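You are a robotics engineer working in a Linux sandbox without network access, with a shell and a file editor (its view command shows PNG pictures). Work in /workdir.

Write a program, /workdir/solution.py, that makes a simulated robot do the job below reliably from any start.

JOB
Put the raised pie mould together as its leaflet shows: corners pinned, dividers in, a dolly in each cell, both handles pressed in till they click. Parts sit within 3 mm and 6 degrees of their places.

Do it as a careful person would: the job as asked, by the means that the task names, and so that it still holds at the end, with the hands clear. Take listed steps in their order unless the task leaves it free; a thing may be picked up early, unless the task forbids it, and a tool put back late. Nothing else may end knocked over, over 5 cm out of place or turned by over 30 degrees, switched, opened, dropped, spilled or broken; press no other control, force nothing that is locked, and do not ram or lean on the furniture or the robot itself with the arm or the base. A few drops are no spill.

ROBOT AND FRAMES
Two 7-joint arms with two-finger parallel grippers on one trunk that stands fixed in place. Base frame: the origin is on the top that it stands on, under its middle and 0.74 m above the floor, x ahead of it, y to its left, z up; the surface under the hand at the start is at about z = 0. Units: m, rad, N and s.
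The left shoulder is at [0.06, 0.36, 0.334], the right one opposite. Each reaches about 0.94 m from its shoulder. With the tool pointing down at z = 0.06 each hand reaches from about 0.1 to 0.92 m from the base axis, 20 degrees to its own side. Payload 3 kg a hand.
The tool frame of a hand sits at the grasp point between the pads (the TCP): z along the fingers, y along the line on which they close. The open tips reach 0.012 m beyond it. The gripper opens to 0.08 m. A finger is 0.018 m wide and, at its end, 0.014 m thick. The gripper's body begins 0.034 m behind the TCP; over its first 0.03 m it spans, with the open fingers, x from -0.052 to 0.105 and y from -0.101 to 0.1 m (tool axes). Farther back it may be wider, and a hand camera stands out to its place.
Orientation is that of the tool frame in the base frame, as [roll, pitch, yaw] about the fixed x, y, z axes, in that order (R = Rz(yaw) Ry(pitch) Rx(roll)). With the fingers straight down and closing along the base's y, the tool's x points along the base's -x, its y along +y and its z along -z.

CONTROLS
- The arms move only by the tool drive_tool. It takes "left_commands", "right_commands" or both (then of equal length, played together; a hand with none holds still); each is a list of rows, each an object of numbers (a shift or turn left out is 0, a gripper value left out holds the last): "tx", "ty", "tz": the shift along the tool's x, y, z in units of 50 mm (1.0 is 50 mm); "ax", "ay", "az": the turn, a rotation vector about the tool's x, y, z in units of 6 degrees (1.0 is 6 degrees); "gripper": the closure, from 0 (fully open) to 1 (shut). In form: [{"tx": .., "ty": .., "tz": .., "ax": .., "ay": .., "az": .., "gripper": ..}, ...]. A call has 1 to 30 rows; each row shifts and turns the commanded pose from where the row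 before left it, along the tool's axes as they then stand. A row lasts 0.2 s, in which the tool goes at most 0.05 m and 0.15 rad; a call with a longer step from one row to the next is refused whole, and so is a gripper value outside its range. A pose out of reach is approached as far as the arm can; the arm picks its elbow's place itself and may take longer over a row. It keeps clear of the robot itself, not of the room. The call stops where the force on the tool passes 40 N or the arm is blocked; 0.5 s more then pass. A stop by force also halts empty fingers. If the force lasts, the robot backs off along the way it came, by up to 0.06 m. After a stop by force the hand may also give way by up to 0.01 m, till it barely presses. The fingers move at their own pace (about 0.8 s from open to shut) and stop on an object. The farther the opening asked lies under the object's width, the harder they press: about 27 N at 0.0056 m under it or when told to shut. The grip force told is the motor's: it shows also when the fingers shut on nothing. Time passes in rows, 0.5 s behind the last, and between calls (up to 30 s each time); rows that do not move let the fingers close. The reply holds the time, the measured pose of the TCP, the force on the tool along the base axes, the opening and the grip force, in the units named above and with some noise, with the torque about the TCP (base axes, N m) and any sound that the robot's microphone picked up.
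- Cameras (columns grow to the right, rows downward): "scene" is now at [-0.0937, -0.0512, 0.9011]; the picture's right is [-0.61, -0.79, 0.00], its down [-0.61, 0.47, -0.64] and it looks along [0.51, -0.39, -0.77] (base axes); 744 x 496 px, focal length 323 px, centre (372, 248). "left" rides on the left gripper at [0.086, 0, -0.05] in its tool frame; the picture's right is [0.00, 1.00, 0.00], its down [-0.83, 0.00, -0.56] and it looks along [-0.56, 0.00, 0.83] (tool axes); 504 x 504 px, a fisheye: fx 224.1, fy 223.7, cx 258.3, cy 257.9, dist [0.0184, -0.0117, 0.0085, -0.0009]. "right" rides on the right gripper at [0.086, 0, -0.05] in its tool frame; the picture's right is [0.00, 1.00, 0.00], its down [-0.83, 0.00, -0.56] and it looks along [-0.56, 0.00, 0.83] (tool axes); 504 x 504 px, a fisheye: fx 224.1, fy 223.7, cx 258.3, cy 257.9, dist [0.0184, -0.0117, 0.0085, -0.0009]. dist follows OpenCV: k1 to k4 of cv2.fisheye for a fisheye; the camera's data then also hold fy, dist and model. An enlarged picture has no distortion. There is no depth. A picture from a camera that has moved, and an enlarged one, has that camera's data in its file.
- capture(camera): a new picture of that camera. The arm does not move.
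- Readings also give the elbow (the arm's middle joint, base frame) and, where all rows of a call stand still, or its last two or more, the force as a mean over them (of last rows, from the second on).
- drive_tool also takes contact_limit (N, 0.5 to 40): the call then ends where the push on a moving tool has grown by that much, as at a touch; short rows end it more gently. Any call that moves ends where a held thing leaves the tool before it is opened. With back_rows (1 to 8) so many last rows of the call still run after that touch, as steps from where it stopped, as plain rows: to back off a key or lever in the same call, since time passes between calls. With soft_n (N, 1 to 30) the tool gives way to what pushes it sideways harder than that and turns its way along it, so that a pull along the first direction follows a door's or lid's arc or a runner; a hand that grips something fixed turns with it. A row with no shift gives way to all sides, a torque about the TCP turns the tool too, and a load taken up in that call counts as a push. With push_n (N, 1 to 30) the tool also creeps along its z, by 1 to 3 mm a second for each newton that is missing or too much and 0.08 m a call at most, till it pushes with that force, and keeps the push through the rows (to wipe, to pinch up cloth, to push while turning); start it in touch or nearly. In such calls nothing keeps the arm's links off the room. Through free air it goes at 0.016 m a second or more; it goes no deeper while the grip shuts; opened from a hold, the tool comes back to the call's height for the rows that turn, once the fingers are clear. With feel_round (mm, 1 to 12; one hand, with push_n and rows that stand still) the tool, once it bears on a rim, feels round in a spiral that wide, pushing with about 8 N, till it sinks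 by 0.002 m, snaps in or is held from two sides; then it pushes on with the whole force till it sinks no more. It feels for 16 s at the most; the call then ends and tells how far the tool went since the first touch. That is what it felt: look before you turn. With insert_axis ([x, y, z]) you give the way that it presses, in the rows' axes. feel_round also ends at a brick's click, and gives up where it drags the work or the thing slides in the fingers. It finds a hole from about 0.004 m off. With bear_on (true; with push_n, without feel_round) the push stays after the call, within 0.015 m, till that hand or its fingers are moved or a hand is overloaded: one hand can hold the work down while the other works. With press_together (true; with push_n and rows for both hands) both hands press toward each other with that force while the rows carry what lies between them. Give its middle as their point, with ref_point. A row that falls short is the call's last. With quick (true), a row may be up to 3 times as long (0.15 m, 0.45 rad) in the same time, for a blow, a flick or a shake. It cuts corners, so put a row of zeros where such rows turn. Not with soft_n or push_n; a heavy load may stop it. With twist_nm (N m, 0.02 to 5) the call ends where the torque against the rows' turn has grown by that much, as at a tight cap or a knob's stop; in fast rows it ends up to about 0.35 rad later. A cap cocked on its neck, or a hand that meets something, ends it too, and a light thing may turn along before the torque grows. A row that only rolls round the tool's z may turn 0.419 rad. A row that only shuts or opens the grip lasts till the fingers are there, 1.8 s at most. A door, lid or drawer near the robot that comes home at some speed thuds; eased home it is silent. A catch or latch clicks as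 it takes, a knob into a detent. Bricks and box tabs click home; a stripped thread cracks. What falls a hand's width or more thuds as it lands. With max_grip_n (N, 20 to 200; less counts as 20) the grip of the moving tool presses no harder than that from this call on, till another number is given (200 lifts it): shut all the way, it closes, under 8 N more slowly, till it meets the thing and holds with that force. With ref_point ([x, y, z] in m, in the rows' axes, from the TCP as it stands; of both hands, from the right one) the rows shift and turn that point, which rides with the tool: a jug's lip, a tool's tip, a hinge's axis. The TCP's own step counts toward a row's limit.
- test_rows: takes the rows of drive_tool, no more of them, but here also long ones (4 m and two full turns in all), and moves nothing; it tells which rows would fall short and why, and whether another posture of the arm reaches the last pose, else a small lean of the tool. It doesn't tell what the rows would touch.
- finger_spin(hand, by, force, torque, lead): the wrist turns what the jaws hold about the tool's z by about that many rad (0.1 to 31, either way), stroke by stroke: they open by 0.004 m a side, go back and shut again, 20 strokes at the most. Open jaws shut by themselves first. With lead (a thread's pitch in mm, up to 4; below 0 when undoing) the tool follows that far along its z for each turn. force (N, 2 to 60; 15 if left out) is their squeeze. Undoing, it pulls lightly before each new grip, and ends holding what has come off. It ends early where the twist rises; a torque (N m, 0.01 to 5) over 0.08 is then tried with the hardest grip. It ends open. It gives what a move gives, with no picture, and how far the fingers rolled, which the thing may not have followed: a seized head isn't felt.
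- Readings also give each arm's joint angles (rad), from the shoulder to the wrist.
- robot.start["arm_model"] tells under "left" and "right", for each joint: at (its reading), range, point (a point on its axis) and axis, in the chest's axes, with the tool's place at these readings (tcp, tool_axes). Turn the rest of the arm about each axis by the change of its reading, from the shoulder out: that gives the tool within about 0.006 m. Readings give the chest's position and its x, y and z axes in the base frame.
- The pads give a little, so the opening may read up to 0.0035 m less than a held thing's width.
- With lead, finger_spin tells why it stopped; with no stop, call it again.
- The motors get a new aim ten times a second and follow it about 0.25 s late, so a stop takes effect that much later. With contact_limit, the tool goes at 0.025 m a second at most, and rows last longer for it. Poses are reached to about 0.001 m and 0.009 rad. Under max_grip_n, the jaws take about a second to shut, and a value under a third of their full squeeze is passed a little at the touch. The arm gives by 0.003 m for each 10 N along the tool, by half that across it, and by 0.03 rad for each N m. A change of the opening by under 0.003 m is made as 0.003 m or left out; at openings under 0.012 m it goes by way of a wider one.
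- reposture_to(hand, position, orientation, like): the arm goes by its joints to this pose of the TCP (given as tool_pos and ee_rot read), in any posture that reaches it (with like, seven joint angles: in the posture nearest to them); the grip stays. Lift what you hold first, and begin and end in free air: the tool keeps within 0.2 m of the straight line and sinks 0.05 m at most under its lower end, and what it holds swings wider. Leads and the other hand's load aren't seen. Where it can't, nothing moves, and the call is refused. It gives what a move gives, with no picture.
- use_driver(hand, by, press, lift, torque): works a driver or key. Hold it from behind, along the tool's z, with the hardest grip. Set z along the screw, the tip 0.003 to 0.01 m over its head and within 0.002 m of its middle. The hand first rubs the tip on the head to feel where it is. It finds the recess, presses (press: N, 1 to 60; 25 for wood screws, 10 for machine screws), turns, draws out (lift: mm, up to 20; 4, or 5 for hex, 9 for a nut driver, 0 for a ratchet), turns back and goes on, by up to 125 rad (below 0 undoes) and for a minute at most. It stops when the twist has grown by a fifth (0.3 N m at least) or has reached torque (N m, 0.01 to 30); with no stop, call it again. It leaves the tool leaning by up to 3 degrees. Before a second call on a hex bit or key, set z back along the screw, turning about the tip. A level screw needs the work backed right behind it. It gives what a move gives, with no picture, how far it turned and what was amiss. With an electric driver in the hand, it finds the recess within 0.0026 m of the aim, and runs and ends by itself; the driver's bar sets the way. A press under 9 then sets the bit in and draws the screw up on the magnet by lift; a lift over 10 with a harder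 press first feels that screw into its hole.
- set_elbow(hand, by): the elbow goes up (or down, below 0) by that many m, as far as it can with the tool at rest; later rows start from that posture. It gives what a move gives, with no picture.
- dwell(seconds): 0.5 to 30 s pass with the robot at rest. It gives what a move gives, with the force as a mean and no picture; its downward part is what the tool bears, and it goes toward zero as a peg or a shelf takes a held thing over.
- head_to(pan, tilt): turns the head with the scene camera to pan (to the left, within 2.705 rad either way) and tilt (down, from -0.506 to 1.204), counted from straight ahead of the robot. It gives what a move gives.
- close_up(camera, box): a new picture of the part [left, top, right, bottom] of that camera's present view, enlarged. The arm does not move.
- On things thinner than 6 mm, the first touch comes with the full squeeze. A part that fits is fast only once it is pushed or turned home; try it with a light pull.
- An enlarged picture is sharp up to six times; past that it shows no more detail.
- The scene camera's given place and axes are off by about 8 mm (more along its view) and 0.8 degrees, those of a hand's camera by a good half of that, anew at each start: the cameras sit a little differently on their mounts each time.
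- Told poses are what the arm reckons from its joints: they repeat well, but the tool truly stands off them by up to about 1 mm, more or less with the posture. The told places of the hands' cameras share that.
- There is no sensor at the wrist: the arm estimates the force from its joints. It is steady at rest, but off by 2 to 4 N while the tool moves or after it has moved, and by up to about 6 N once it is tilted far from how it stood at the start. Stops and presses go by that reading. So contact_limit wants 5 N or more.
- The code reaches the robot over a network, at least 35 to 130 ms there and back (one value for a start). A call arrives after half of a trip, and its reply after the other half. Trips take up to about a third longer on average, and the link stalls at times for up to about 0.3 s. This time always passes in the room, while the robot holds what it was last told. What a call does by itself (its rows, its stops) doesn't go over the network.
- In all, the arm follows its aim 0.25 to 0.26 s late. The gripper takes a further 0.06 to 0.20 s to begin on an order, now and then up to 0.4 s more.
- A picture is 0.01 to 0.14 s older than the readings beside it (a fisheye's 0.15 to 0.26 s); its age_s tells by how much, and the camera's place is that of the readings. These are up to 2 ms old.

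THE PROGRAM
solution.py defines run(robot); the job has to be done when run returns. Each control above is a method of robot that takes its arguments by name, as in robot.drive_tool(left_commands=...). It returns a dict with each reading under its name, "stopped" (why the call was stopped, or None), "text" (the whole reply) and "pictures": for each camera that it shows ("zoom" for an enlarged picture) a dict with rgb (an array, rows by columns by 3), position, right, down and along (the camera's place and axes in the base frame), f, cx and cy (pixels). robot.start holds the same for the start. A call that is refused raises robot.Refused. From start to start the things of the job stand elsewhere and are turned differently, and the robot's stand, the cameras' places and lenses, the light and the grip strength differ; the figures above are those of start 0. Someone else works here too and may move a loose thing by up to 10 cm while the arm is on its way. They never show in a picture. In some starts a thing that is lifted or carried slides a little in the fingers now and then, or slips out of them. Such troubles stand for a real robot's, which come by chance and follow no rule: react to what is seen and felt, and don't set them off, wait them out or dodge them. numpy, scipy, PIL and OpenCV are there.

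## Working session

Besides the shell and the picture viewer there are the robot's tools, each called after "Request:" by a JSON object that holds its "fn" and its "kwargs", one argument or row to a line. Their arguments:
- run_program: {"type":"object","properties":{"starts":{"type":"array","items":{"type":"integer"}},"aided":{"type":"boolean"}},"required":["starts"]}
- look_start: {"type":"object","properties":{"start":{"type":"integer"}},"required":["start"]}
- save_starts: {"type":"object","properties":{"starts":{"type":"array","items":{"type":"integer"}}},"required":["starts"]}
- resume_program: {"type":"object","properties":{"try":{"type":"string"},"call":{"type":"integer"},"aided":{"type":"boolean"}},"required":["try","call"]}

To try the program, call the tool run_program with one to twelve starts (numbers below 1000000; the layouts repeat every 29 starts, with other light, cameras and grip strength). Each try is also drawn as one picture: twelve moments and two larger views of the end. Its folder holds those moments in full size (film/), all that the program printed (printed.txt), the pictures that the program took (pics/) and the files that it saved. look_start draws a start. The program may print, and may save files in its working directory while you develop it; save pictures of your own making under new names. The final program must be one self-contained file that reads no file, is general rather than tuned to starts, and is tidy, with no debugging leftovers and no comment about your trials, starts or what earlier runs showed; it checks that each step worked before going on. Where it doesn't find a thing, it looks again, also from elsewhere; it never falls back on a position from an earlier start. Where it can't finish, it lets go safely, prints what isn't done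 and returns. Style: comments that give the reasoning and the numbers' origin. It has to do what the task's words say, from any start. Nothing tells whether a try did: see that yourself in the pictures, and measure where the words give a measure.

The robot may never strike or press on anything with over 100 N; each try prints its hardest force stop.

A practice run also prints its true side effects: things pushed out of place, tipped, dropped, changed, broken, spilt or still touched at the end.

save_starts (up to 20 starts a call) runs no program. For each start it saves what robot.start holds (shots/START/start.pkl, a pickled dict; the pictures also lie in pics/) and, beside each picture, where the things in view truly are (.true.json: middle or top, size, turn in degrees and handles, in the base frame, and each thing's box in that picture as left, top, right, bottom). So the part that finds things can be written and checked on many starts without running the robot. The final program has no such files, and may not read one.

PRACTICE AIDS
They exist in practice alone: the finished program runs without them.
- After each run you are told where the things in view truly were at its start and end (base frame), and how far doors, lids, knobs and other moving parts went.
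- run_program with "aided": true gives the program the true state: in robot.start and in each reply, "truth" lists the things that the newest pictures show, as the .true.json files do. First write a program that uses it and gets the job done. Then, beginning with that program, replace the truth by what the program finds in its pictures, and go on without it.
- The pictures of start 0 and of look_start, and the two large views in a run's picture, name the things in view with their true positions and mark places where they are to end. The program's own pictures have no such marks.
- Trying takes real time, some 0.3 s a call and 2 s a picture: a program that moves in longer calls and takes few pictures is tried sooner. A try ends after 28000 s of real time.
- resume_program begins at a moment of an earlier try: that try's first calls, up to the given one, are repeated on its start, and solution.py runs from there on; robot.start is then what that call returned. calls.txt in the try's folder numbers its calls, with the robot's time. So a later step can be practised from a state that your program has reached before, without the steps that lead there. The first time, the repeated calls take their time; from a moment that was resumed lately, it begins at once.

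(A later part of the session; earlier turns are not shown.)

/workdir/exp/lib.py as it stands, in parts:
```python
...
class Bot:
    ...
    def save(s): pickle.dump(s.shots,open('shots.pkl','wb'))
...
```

```bash
cd /workdir; head -36 runs/005_start5/printed.txt | sed 's/T \[[^]]*\]//' | cut -c1-200; cat > tools/shots.py <<'E'
import sys,pickle
from PIL import Image, ImageDraw
# usage: shots.py file cols scale idx...
S=pickle.load(open(sys.argv[1],'rb')); cols=int(sys.argv[2]); sc=float(sys.argv[3]); idx=[]
for a in sys.argv[4:]:
    if ':' in a: x,y=a.split(':'); idx+=list(range(int(x),min(int(y),len(S))))
    else: idx.append(int(a))
ims=[Image.fromarray(S[i]['rgb']) for i in idx]
ims=[i.resize((int(i.width*sc),int(i.height*sc)),Image.LANCZOS) for i in ims]
w=max(i.width for i in ims);h=max(i.height for i in ims)
W=Image.new('RGB',(w*cols,h*((len(ims)+cols-1)//cols)))
for k,i in enumerate(ims):
    ImageDraw.Draw(i).text((3,3),f"{idx[k]} {S[idx[k]].get('tag','')}",fill=(255,255,0))
    W.paste(i,(w*(k%cols),h*(k//cols)))
W.save('/workdir/view/a.png')
E
python3 tools/shots.py runs/005_start5/shots.pkl 4 1 4 5 9 11 16 19 20 21 22 23 24 25
```

```text
 t 3.4 [0.3497, 0.4495, 0.3496] [3.141, 0.002, 3.14] F [-1.3, 0.6, 1.0]  gap 0.0799 0.1 q [0.208, -0.899, -0.433, 2.723, -0.349, 1.286, 0.028]
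[0.44, -0.48, 0.16] t 4.8 [0.4399, -0.4802, 0.1598] [3.142, 0.0, -3.141] F [-0.6, -1.1, 0.4]  gap 0.0799 0.0 q [-0.311, -0.113, 0.003, 2.728, 0.002, 0.527, -0.307]
[0.36, -0.48, 0.13] t 6.7 [0.3605, -0.48, 0.1305] [3.142, 0.0, -3.141] F [-0.4, -0.3, -0.3]  gap 0.0799 0.1 q [-0.346, -0.218, -0.042, 2.965, -0.023, 0.394, -0.365]
[0.38, -0.48, 0.13] t 10.5 [0.3798, -0.4799, 0.1303] [3.14, -0.003, 1.571] F [-0.2, -0.8, 0.4]  gap 0.0799 0.0 q [-0.546, -0.169, 0.211, 2.911, 0.101, 0.398, 1.138]
[0.35, -0.18, 0.14] t 14.2 [0.35, -0.1799, 0.1391] [-3.139, -0.002, 3.14] F [-0.2, -0.5, -0.5]  gap 0.0799 0.1 q [0.188, -0.216, 0.421, 2.904, 0.199, 0.447, 0.422]
[0.3, -0.2, 0.14] t 17.6 [0.3004, -0.2006, 0.14] [3.136, 0.004, 1.574] F [0.1, -1.0, 0.9]  gap 0.0799 0.1 q [-0.04, -0.485, 0.857, 3.033, 0.716, 0.557, 1.689]
[0.44, 0.06, 0.2] t 21.0 [0.4409, 0.0599, 0.2012] [3.14, -0.007, 3.14] F [0.0, -1.1, 0.0]  gap 0.0799 0.1 q [-0.093, 0.386, 0.958, 2.121, -0.415, 0.841, 1.119]
[0.33, 0.03, 0.13] t 23.2 [0.3297, 0.0301, 0.1297] [-3.14, 0.002, 3.136] F [1.1, -0.6, -0.4]  gap 0.0799 0.0 q [-0.038, 0.278, 0.955, 2.471, -0.447, 0.553, 1.29]
[0.38, 0.0, 0.14] t 27.0 [0.3806, 0.0004, 0.1397] [3.141, 0.007, -1.564] F [-0.3, 0.1, -0.4]  gap 0.0799 0.1 q [-0.447, 0.487, 1.234, 2.416, -0.752, 0.695, -0.209]
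[0.42, 0.03, 0.14] t 30.4 [0.4202, 0.0295, 0.1397] [3.136, 0.001, -0.178] F [-1.5, -1.3, -0.3]  gap 0.0799 0.1 q [-0.417, 0.799, 1.271, 2.211, -1.007, 0.949, -1.478]
at t 39.6 [0.3442, 0.011, 0.0678] [3.142, 0.0, -1.639] F [0.2, -0.5, -0.1]  gap 0.03 0.0 q [-0.119, 0.555, 0.915, 2.426, -0.923, 0.55, 0.058]
shut t 41.1 [0.3442, 0.0109, 0.0678] [3.142, 0.0, -1.639] F [0.1, -0.4, 0.1]  gap 0.0041 30.5 q [-0.119, 0.555, 0.915, 2.426, -0.923, 0.55, 0.058]
up t 44.4 [0.3447, 0.0108, 0.2004] [3.14, -0.002, -1.646] F [0.4, -0.6, -0.9]  gap 0.0041 30.5 q [-0.731, 0.361, 1.63, 2.459, -0.527, 0.78, -0.199]
 t 51.2 [0.3602, 0.0695, 0.1908] [-3.137, 0.703, 1.576] F [-2.7, 0.1, 0.4]  gap 0.0799 0.1 q [1.916, -0.705, -1.581, 2.878, -0.572, 0.051, -0.744]
STOP stopped in row 1 (right hand): the force on the tool changed by as much as was asked; the commanded pose now lies on the row's line, as far along as the tool got
back t 61.0 [0.3435, 0.0111, 0.076] [-3.14, 0.0, -1.632] F [-0.3, 0.2, 1.0]  gap 0.0041 30.1 q [-0.091, 0.497, 0.897, 2.442, -0.838, 0.527, 0.0]
at t 69.7 [0.409, 0.0621, 0.0679] [3.138, -0.002, -1.641] F [1.2, -0.4, 0.3]  gap 0.03 0.0 q [0.04, 0.668, 0.801, 2.161, -0.819, 0.653, -0.075]
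shut t 71.1 [0.4086, 0.0619, 0.0679] [3.141, 0.005, -1.642] F [-1.0, 0.0, -0.4]  gap 0.0041 30.2 q [0.038, 0.665, 0.799, 2.168, -0.822, 0.642, -0.07]
up t 74.3 [0.4086, 0.0614, 0.2] [-3.141, -0.002, -1.639] F [-0.6, -0.9, -1.3]  gap 0.0041 30.6 q [-0.227, 0.407, 1.136, 2.19, -0.506, 0.84, -0.272]
 t 80.7 [0.3607, 0.0697, 0.1908] [3.142, 0.695, 1.569] F [-0.9, 2.9, 0.4]  gap 0.0799 0.0 q [1.913, -0.695, -1.569, 2.876, -0.548, 0.058, -0.761]
STOP stopped in row 1 (right hand): the force on the tool changed by as much as was asked; the commanded pose now lies on the row's line, as far along as the tool got
back t 90.4 [0.4092, 0.0626, 0.0765] [3.14, 0.005, -1.641] F [0.2, -1.3, 0.4]  gap 0.0041 30.1 q [0.024, 0.651, 0.82, 2.169, -0.805, 0.654, -0.084]
at t 99.4 [0.2845, 0.0161, 0.0778] [-3.138, -0.002, -1.641] F [-0.4, -1.3, 0.3]  gap 0.03 0.0 q [0.066, 0.377, 0.845, 2.55, -0.723, 0.433, 0.049]
shut t 100.8 [0.2845, 0.016, 0.0778] [-3.14, -0.002, -1.641] F [-0.4, -1.2, 0.8]  gap 0.003 29.7 q [0.065, 0.377, 0.846, 2.55, -0.721, 0.433, 0.047]
up t 104.3 [0.2847, 0.0155, 0.2002] [3.138, -0.002, -1.641] F [0.1, -0.4, -1.5]  gap 0.003 30.2 q [-0.133, -0.278, 1.192, 2.567, 0.398, 0.723, -0.761]
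 t 110.7 [0.3598, 0.0704, 0.1893] [-3.142, 0.698, 1.567] F [-0.2, 0.7, 0.4]  gap 0.0799 0.1 q [1.915, -0.696, -1.574, 2.882, -0.534, 0.051, -0.78]
STOP stopped in row 1 (right hand): the force on the tool changed by as much as was asked; the commanded pose now lies on the row's line, as far along as the tool got
back t 120.9 [0.2852, 0.0161, 0.0869] [-3.141, -0.003, -1.642] F [0.0, -0.4, 0.3]  gap 0.003 30.2 q [-1.114, -0.347, 2.255, 2.559, 0.654, 0.445, -0.934]
STOP stopped in row 5 (right hand): the arm was blocked (forearm on something outside); the commanded pose is now the measured one
STOP stopped in row 2 (right hand): the arm was blocked (forearm on something outside); the commanded pose is now the measured one
STOP stopped in row 1 (right hand): the arm was blocked (forearm on something outside); the commanded pose is now the measured one
at t 130.5 [0.2964, -0.1375, 0.1904] [-3.122, -0.019, -1.618] F [0.0, -0.2, -0.9]  gap 0.04 0.0 q [-1.681, 0.583, 2.321, 2.901, -0.654, 0.778, -0.295]
shut t 131.9 [0.2963, -0.1375, 0.1904] [-3.122, -0.019, -1.618] F [0.0, -0.2, -0.9]  gap 0.0 23.8 q [-1.681, 0.583, 2.32, 2.901, -0.654, 0.778, -0.293]
STOP stopped in row 4 (right hand): the arm was blocked (forearm on something outside); the commanded pose is now the measured one
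STOP stopped in row 2 (right hand): the arm was blocked (forearm on something outside); the commanded pose is now the measured one
up t 134.0 [0.2969, -0.1544, 0.1841] [-3.125, -0.022, -1.614] F [0.6, -1.5, 0.5]  gap 0.0 23.0 q [-1.723, 0.611, 2.302, 2.932, -0.698, 0.782, -0.311]
```

View /workdir/view/a.png

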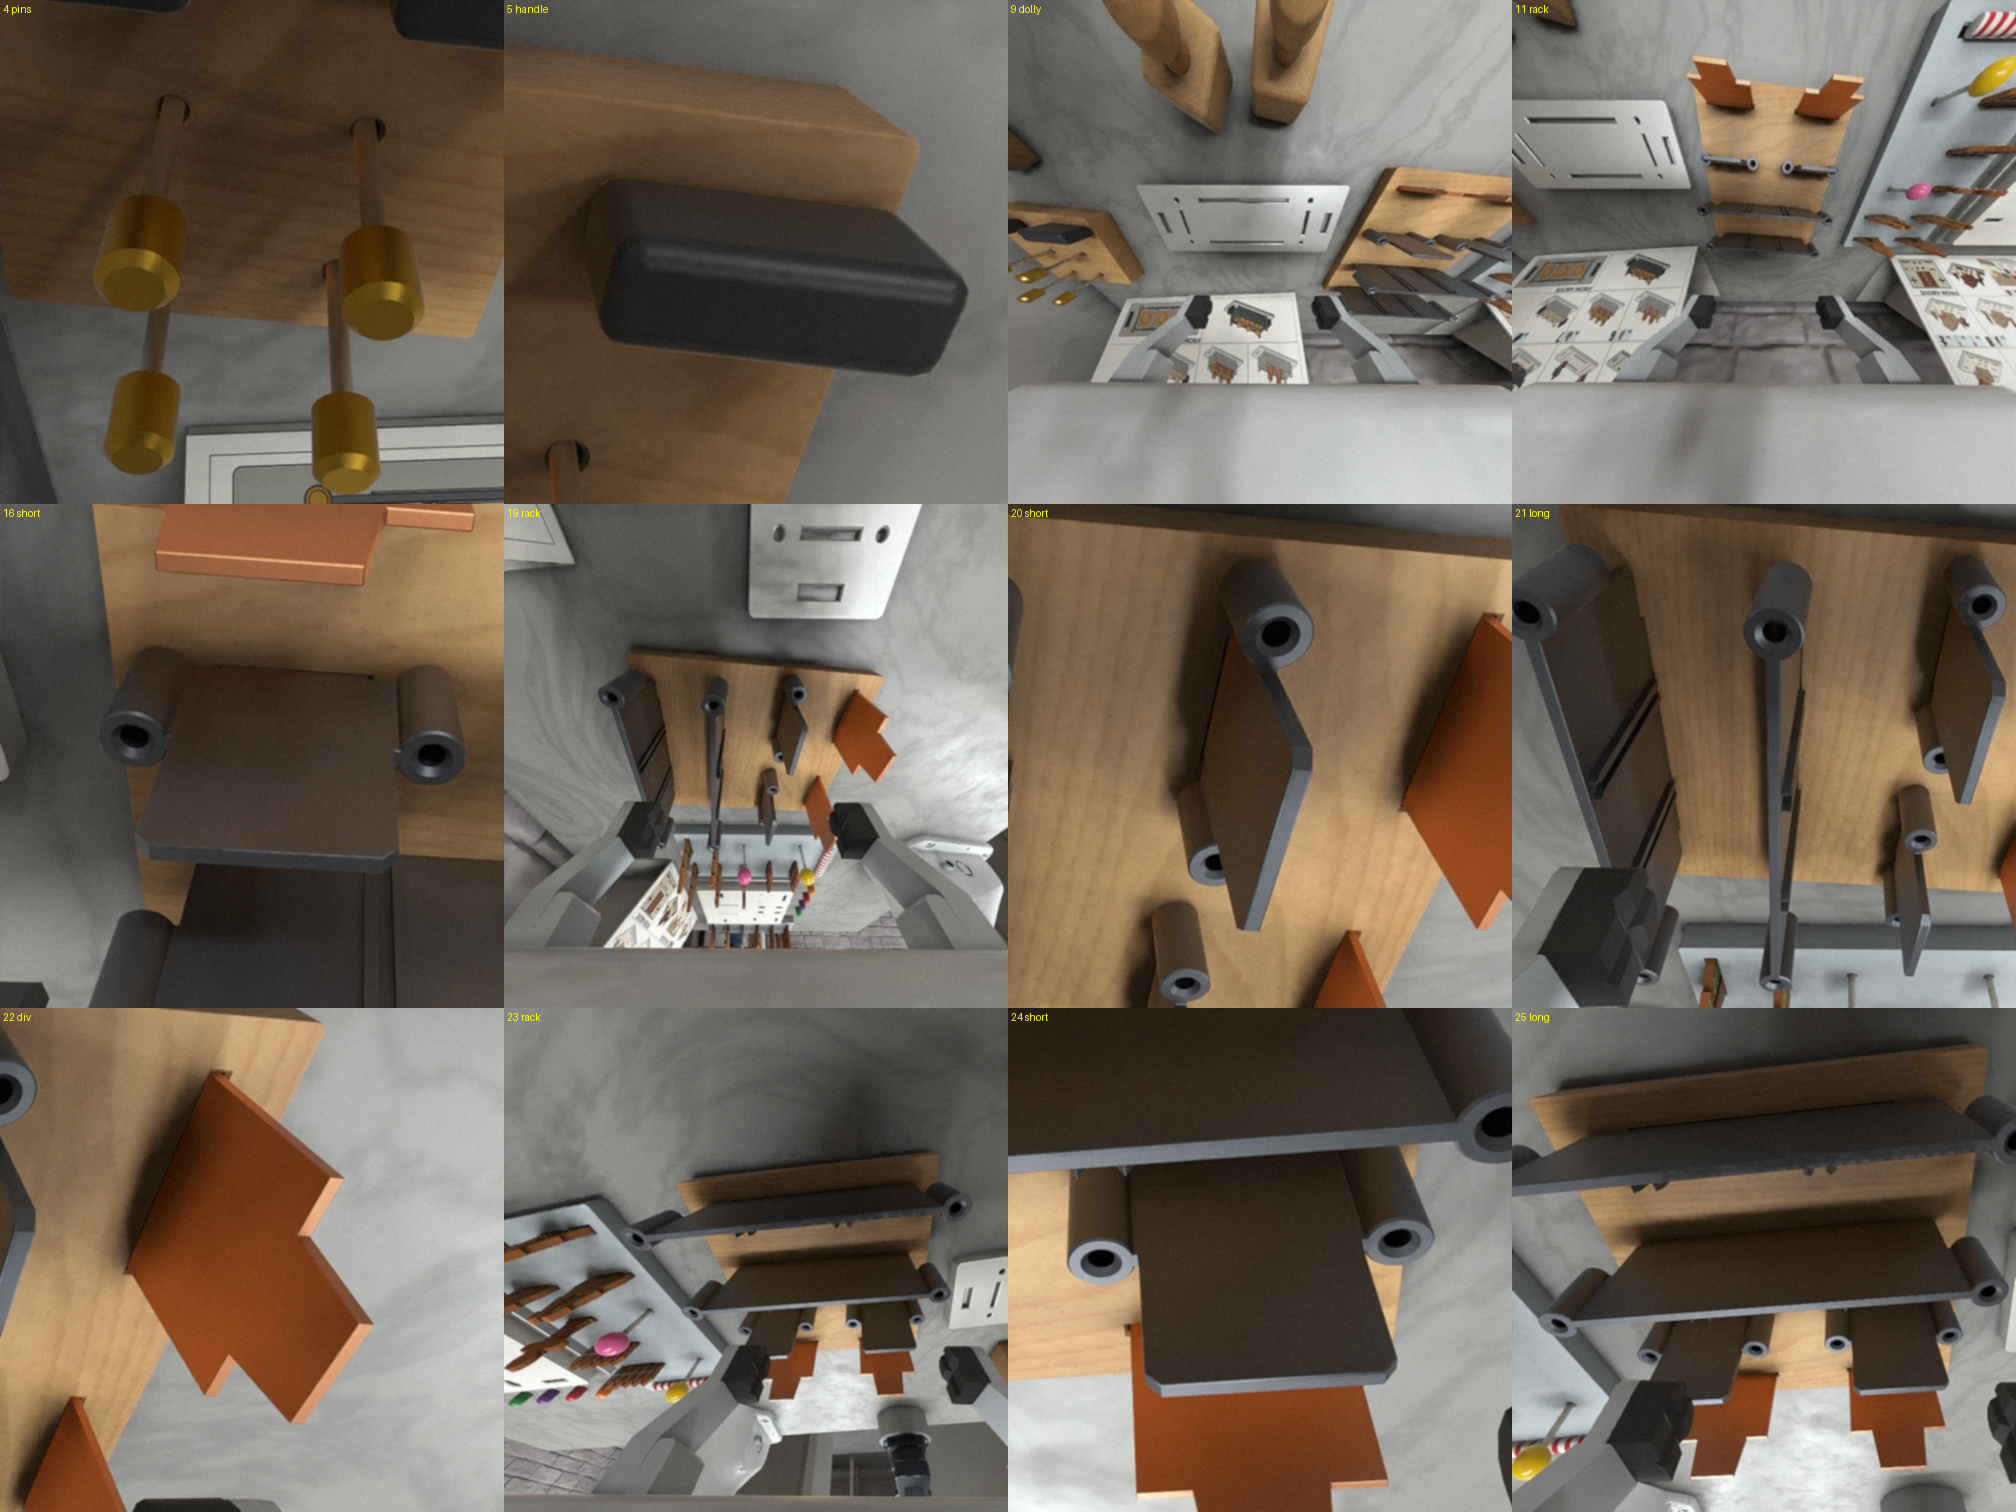

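```bash
cd /workdir; python3 tools/shots.py runs/005_start5/shots.pkl 4 1 27:39
```

```text
(no output)
```

View /workdir/view/a.png

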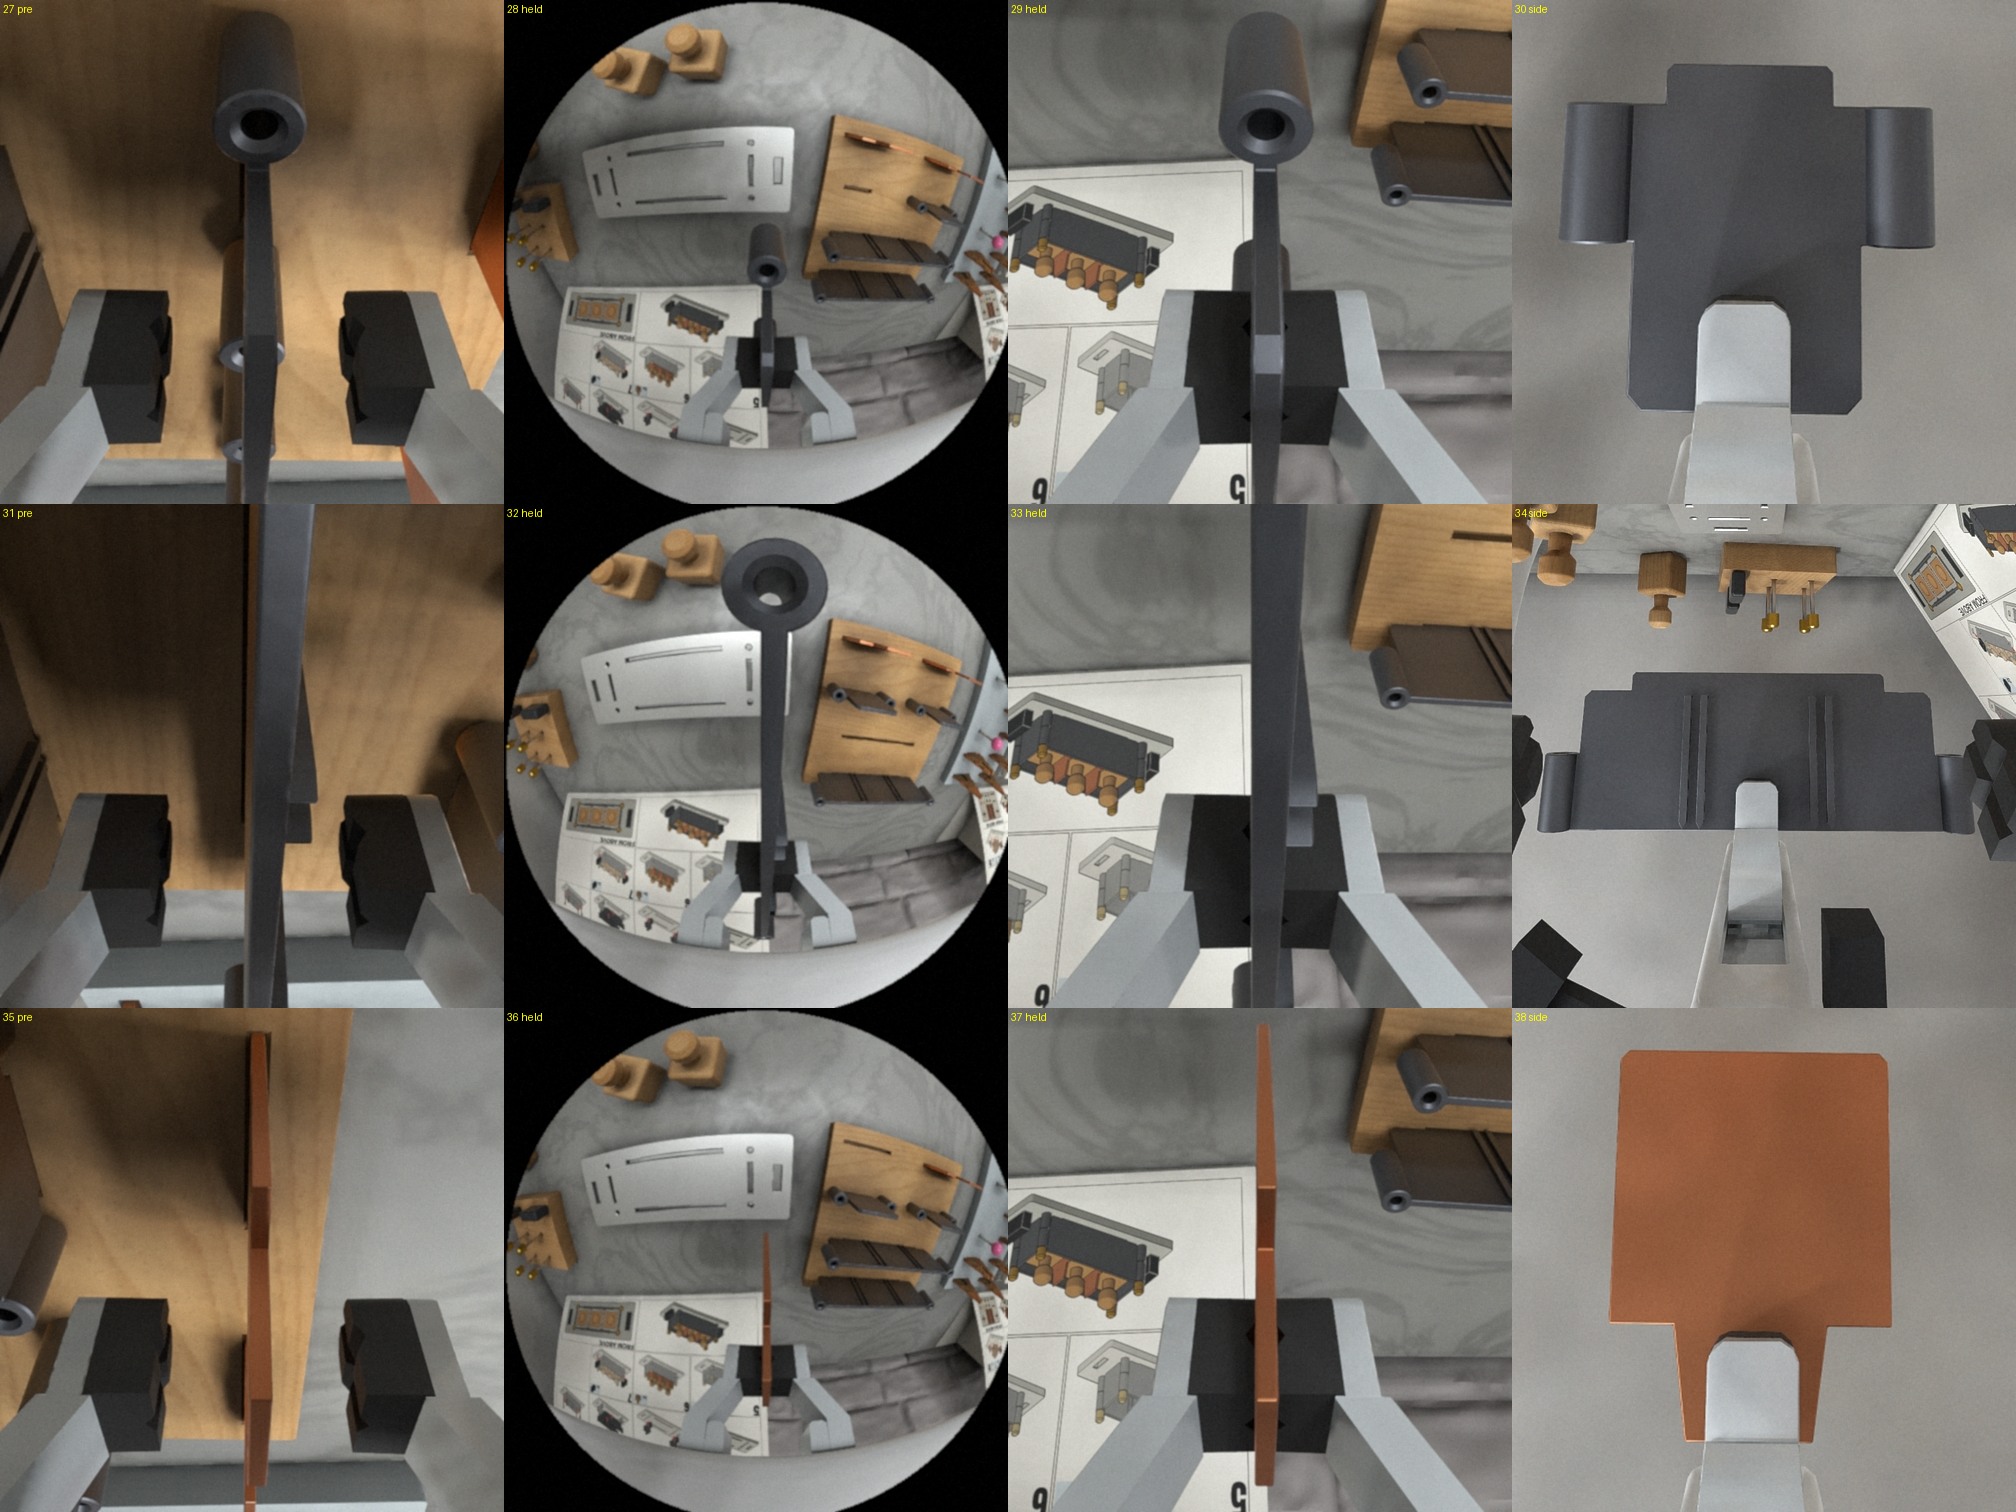

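```bash
cd /workdir; cat > tools/ortho.py <<'E'
import pickle, numpy as np, cv2, sys
def project(pic,P):
    C=np.stack([pic['right'],pic['down'],pic['along']],1); Q=(P-pic['position'])@C
    if pic.get('model')=='fisheye':
        r=np.hypot(Q[...,0],Q[...,1])+1e-12; th=np.arctan2(r,Q[...,2]); k=pic['dist']; t2=th*th
        d=th*(1+t2*(k[0]+t2*(k[1]+t2*(k[2]+t2*k[3]))))/r
        return np.stack([pic['cx']+pic['f']*d*Q[...,0],pic['cy']+pic['fy']*d*Q[...,1]],-1)
    z=np.maximum(Q[...,2],1e-6)
    return np.stack([pic['cx']+pic['f']*Q[...,0]/z,pic['cy']+pic['f']*Q[...,1]/z],-1)
def ortho(pic,z=0,x0=0.85,x1=-0.15,y0=0.3,y1=-1.1,res=0.003):
    X,Y=np.meshgrid(np.arange(x0,x1,-res),np.arange(y0,y1,-res),indexing='ij')
    uv=project(pic,np.stack([X,Y,0*X+z],-1)).astype(np.float32)
    return cv2.remap(pic['rgb'],uv[...,0],uv[...,1],cv2.INTER_LINEAR)
if __name__=='__main__':
    T=[]
    for s in map(int,sys.argv[2:]):
        d=pickle.load(open(f'/workdir/shots/{s}/start.pkl','rb'))
        im=ortho(d['pictures'][sys.argv[1]])
        for y in np.arange(-1,-0.5,.1): cv2.line(im,(int((0.3-y)/.003),300),(int((0.3-y)/.003),333),(255,0,0))
        for x in np.arange(0.5,0.85,.1): cv2.line(im,(430,int((0.85-x)/.003)),(466,int((0.85-x)/.003)),(255,0,0))
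        cv2.putText(im,str(s),(5,20),0,.6,(255,255,0),2); T.append(im)
    while len(T)%4: T.append(T[0]*0)
    cv2.imwrite('/workdir/view/a.png',np.vstack([np.hstack(T[i:i+4]) for i in range(0,len(T),4)])[...,::-1])
E
python3 tools/ortho.py right 0 2 3 4 5 6 9 12 13 14 15 16 19 21 22 23 26 27 28 25
```

```text
(no output)
```

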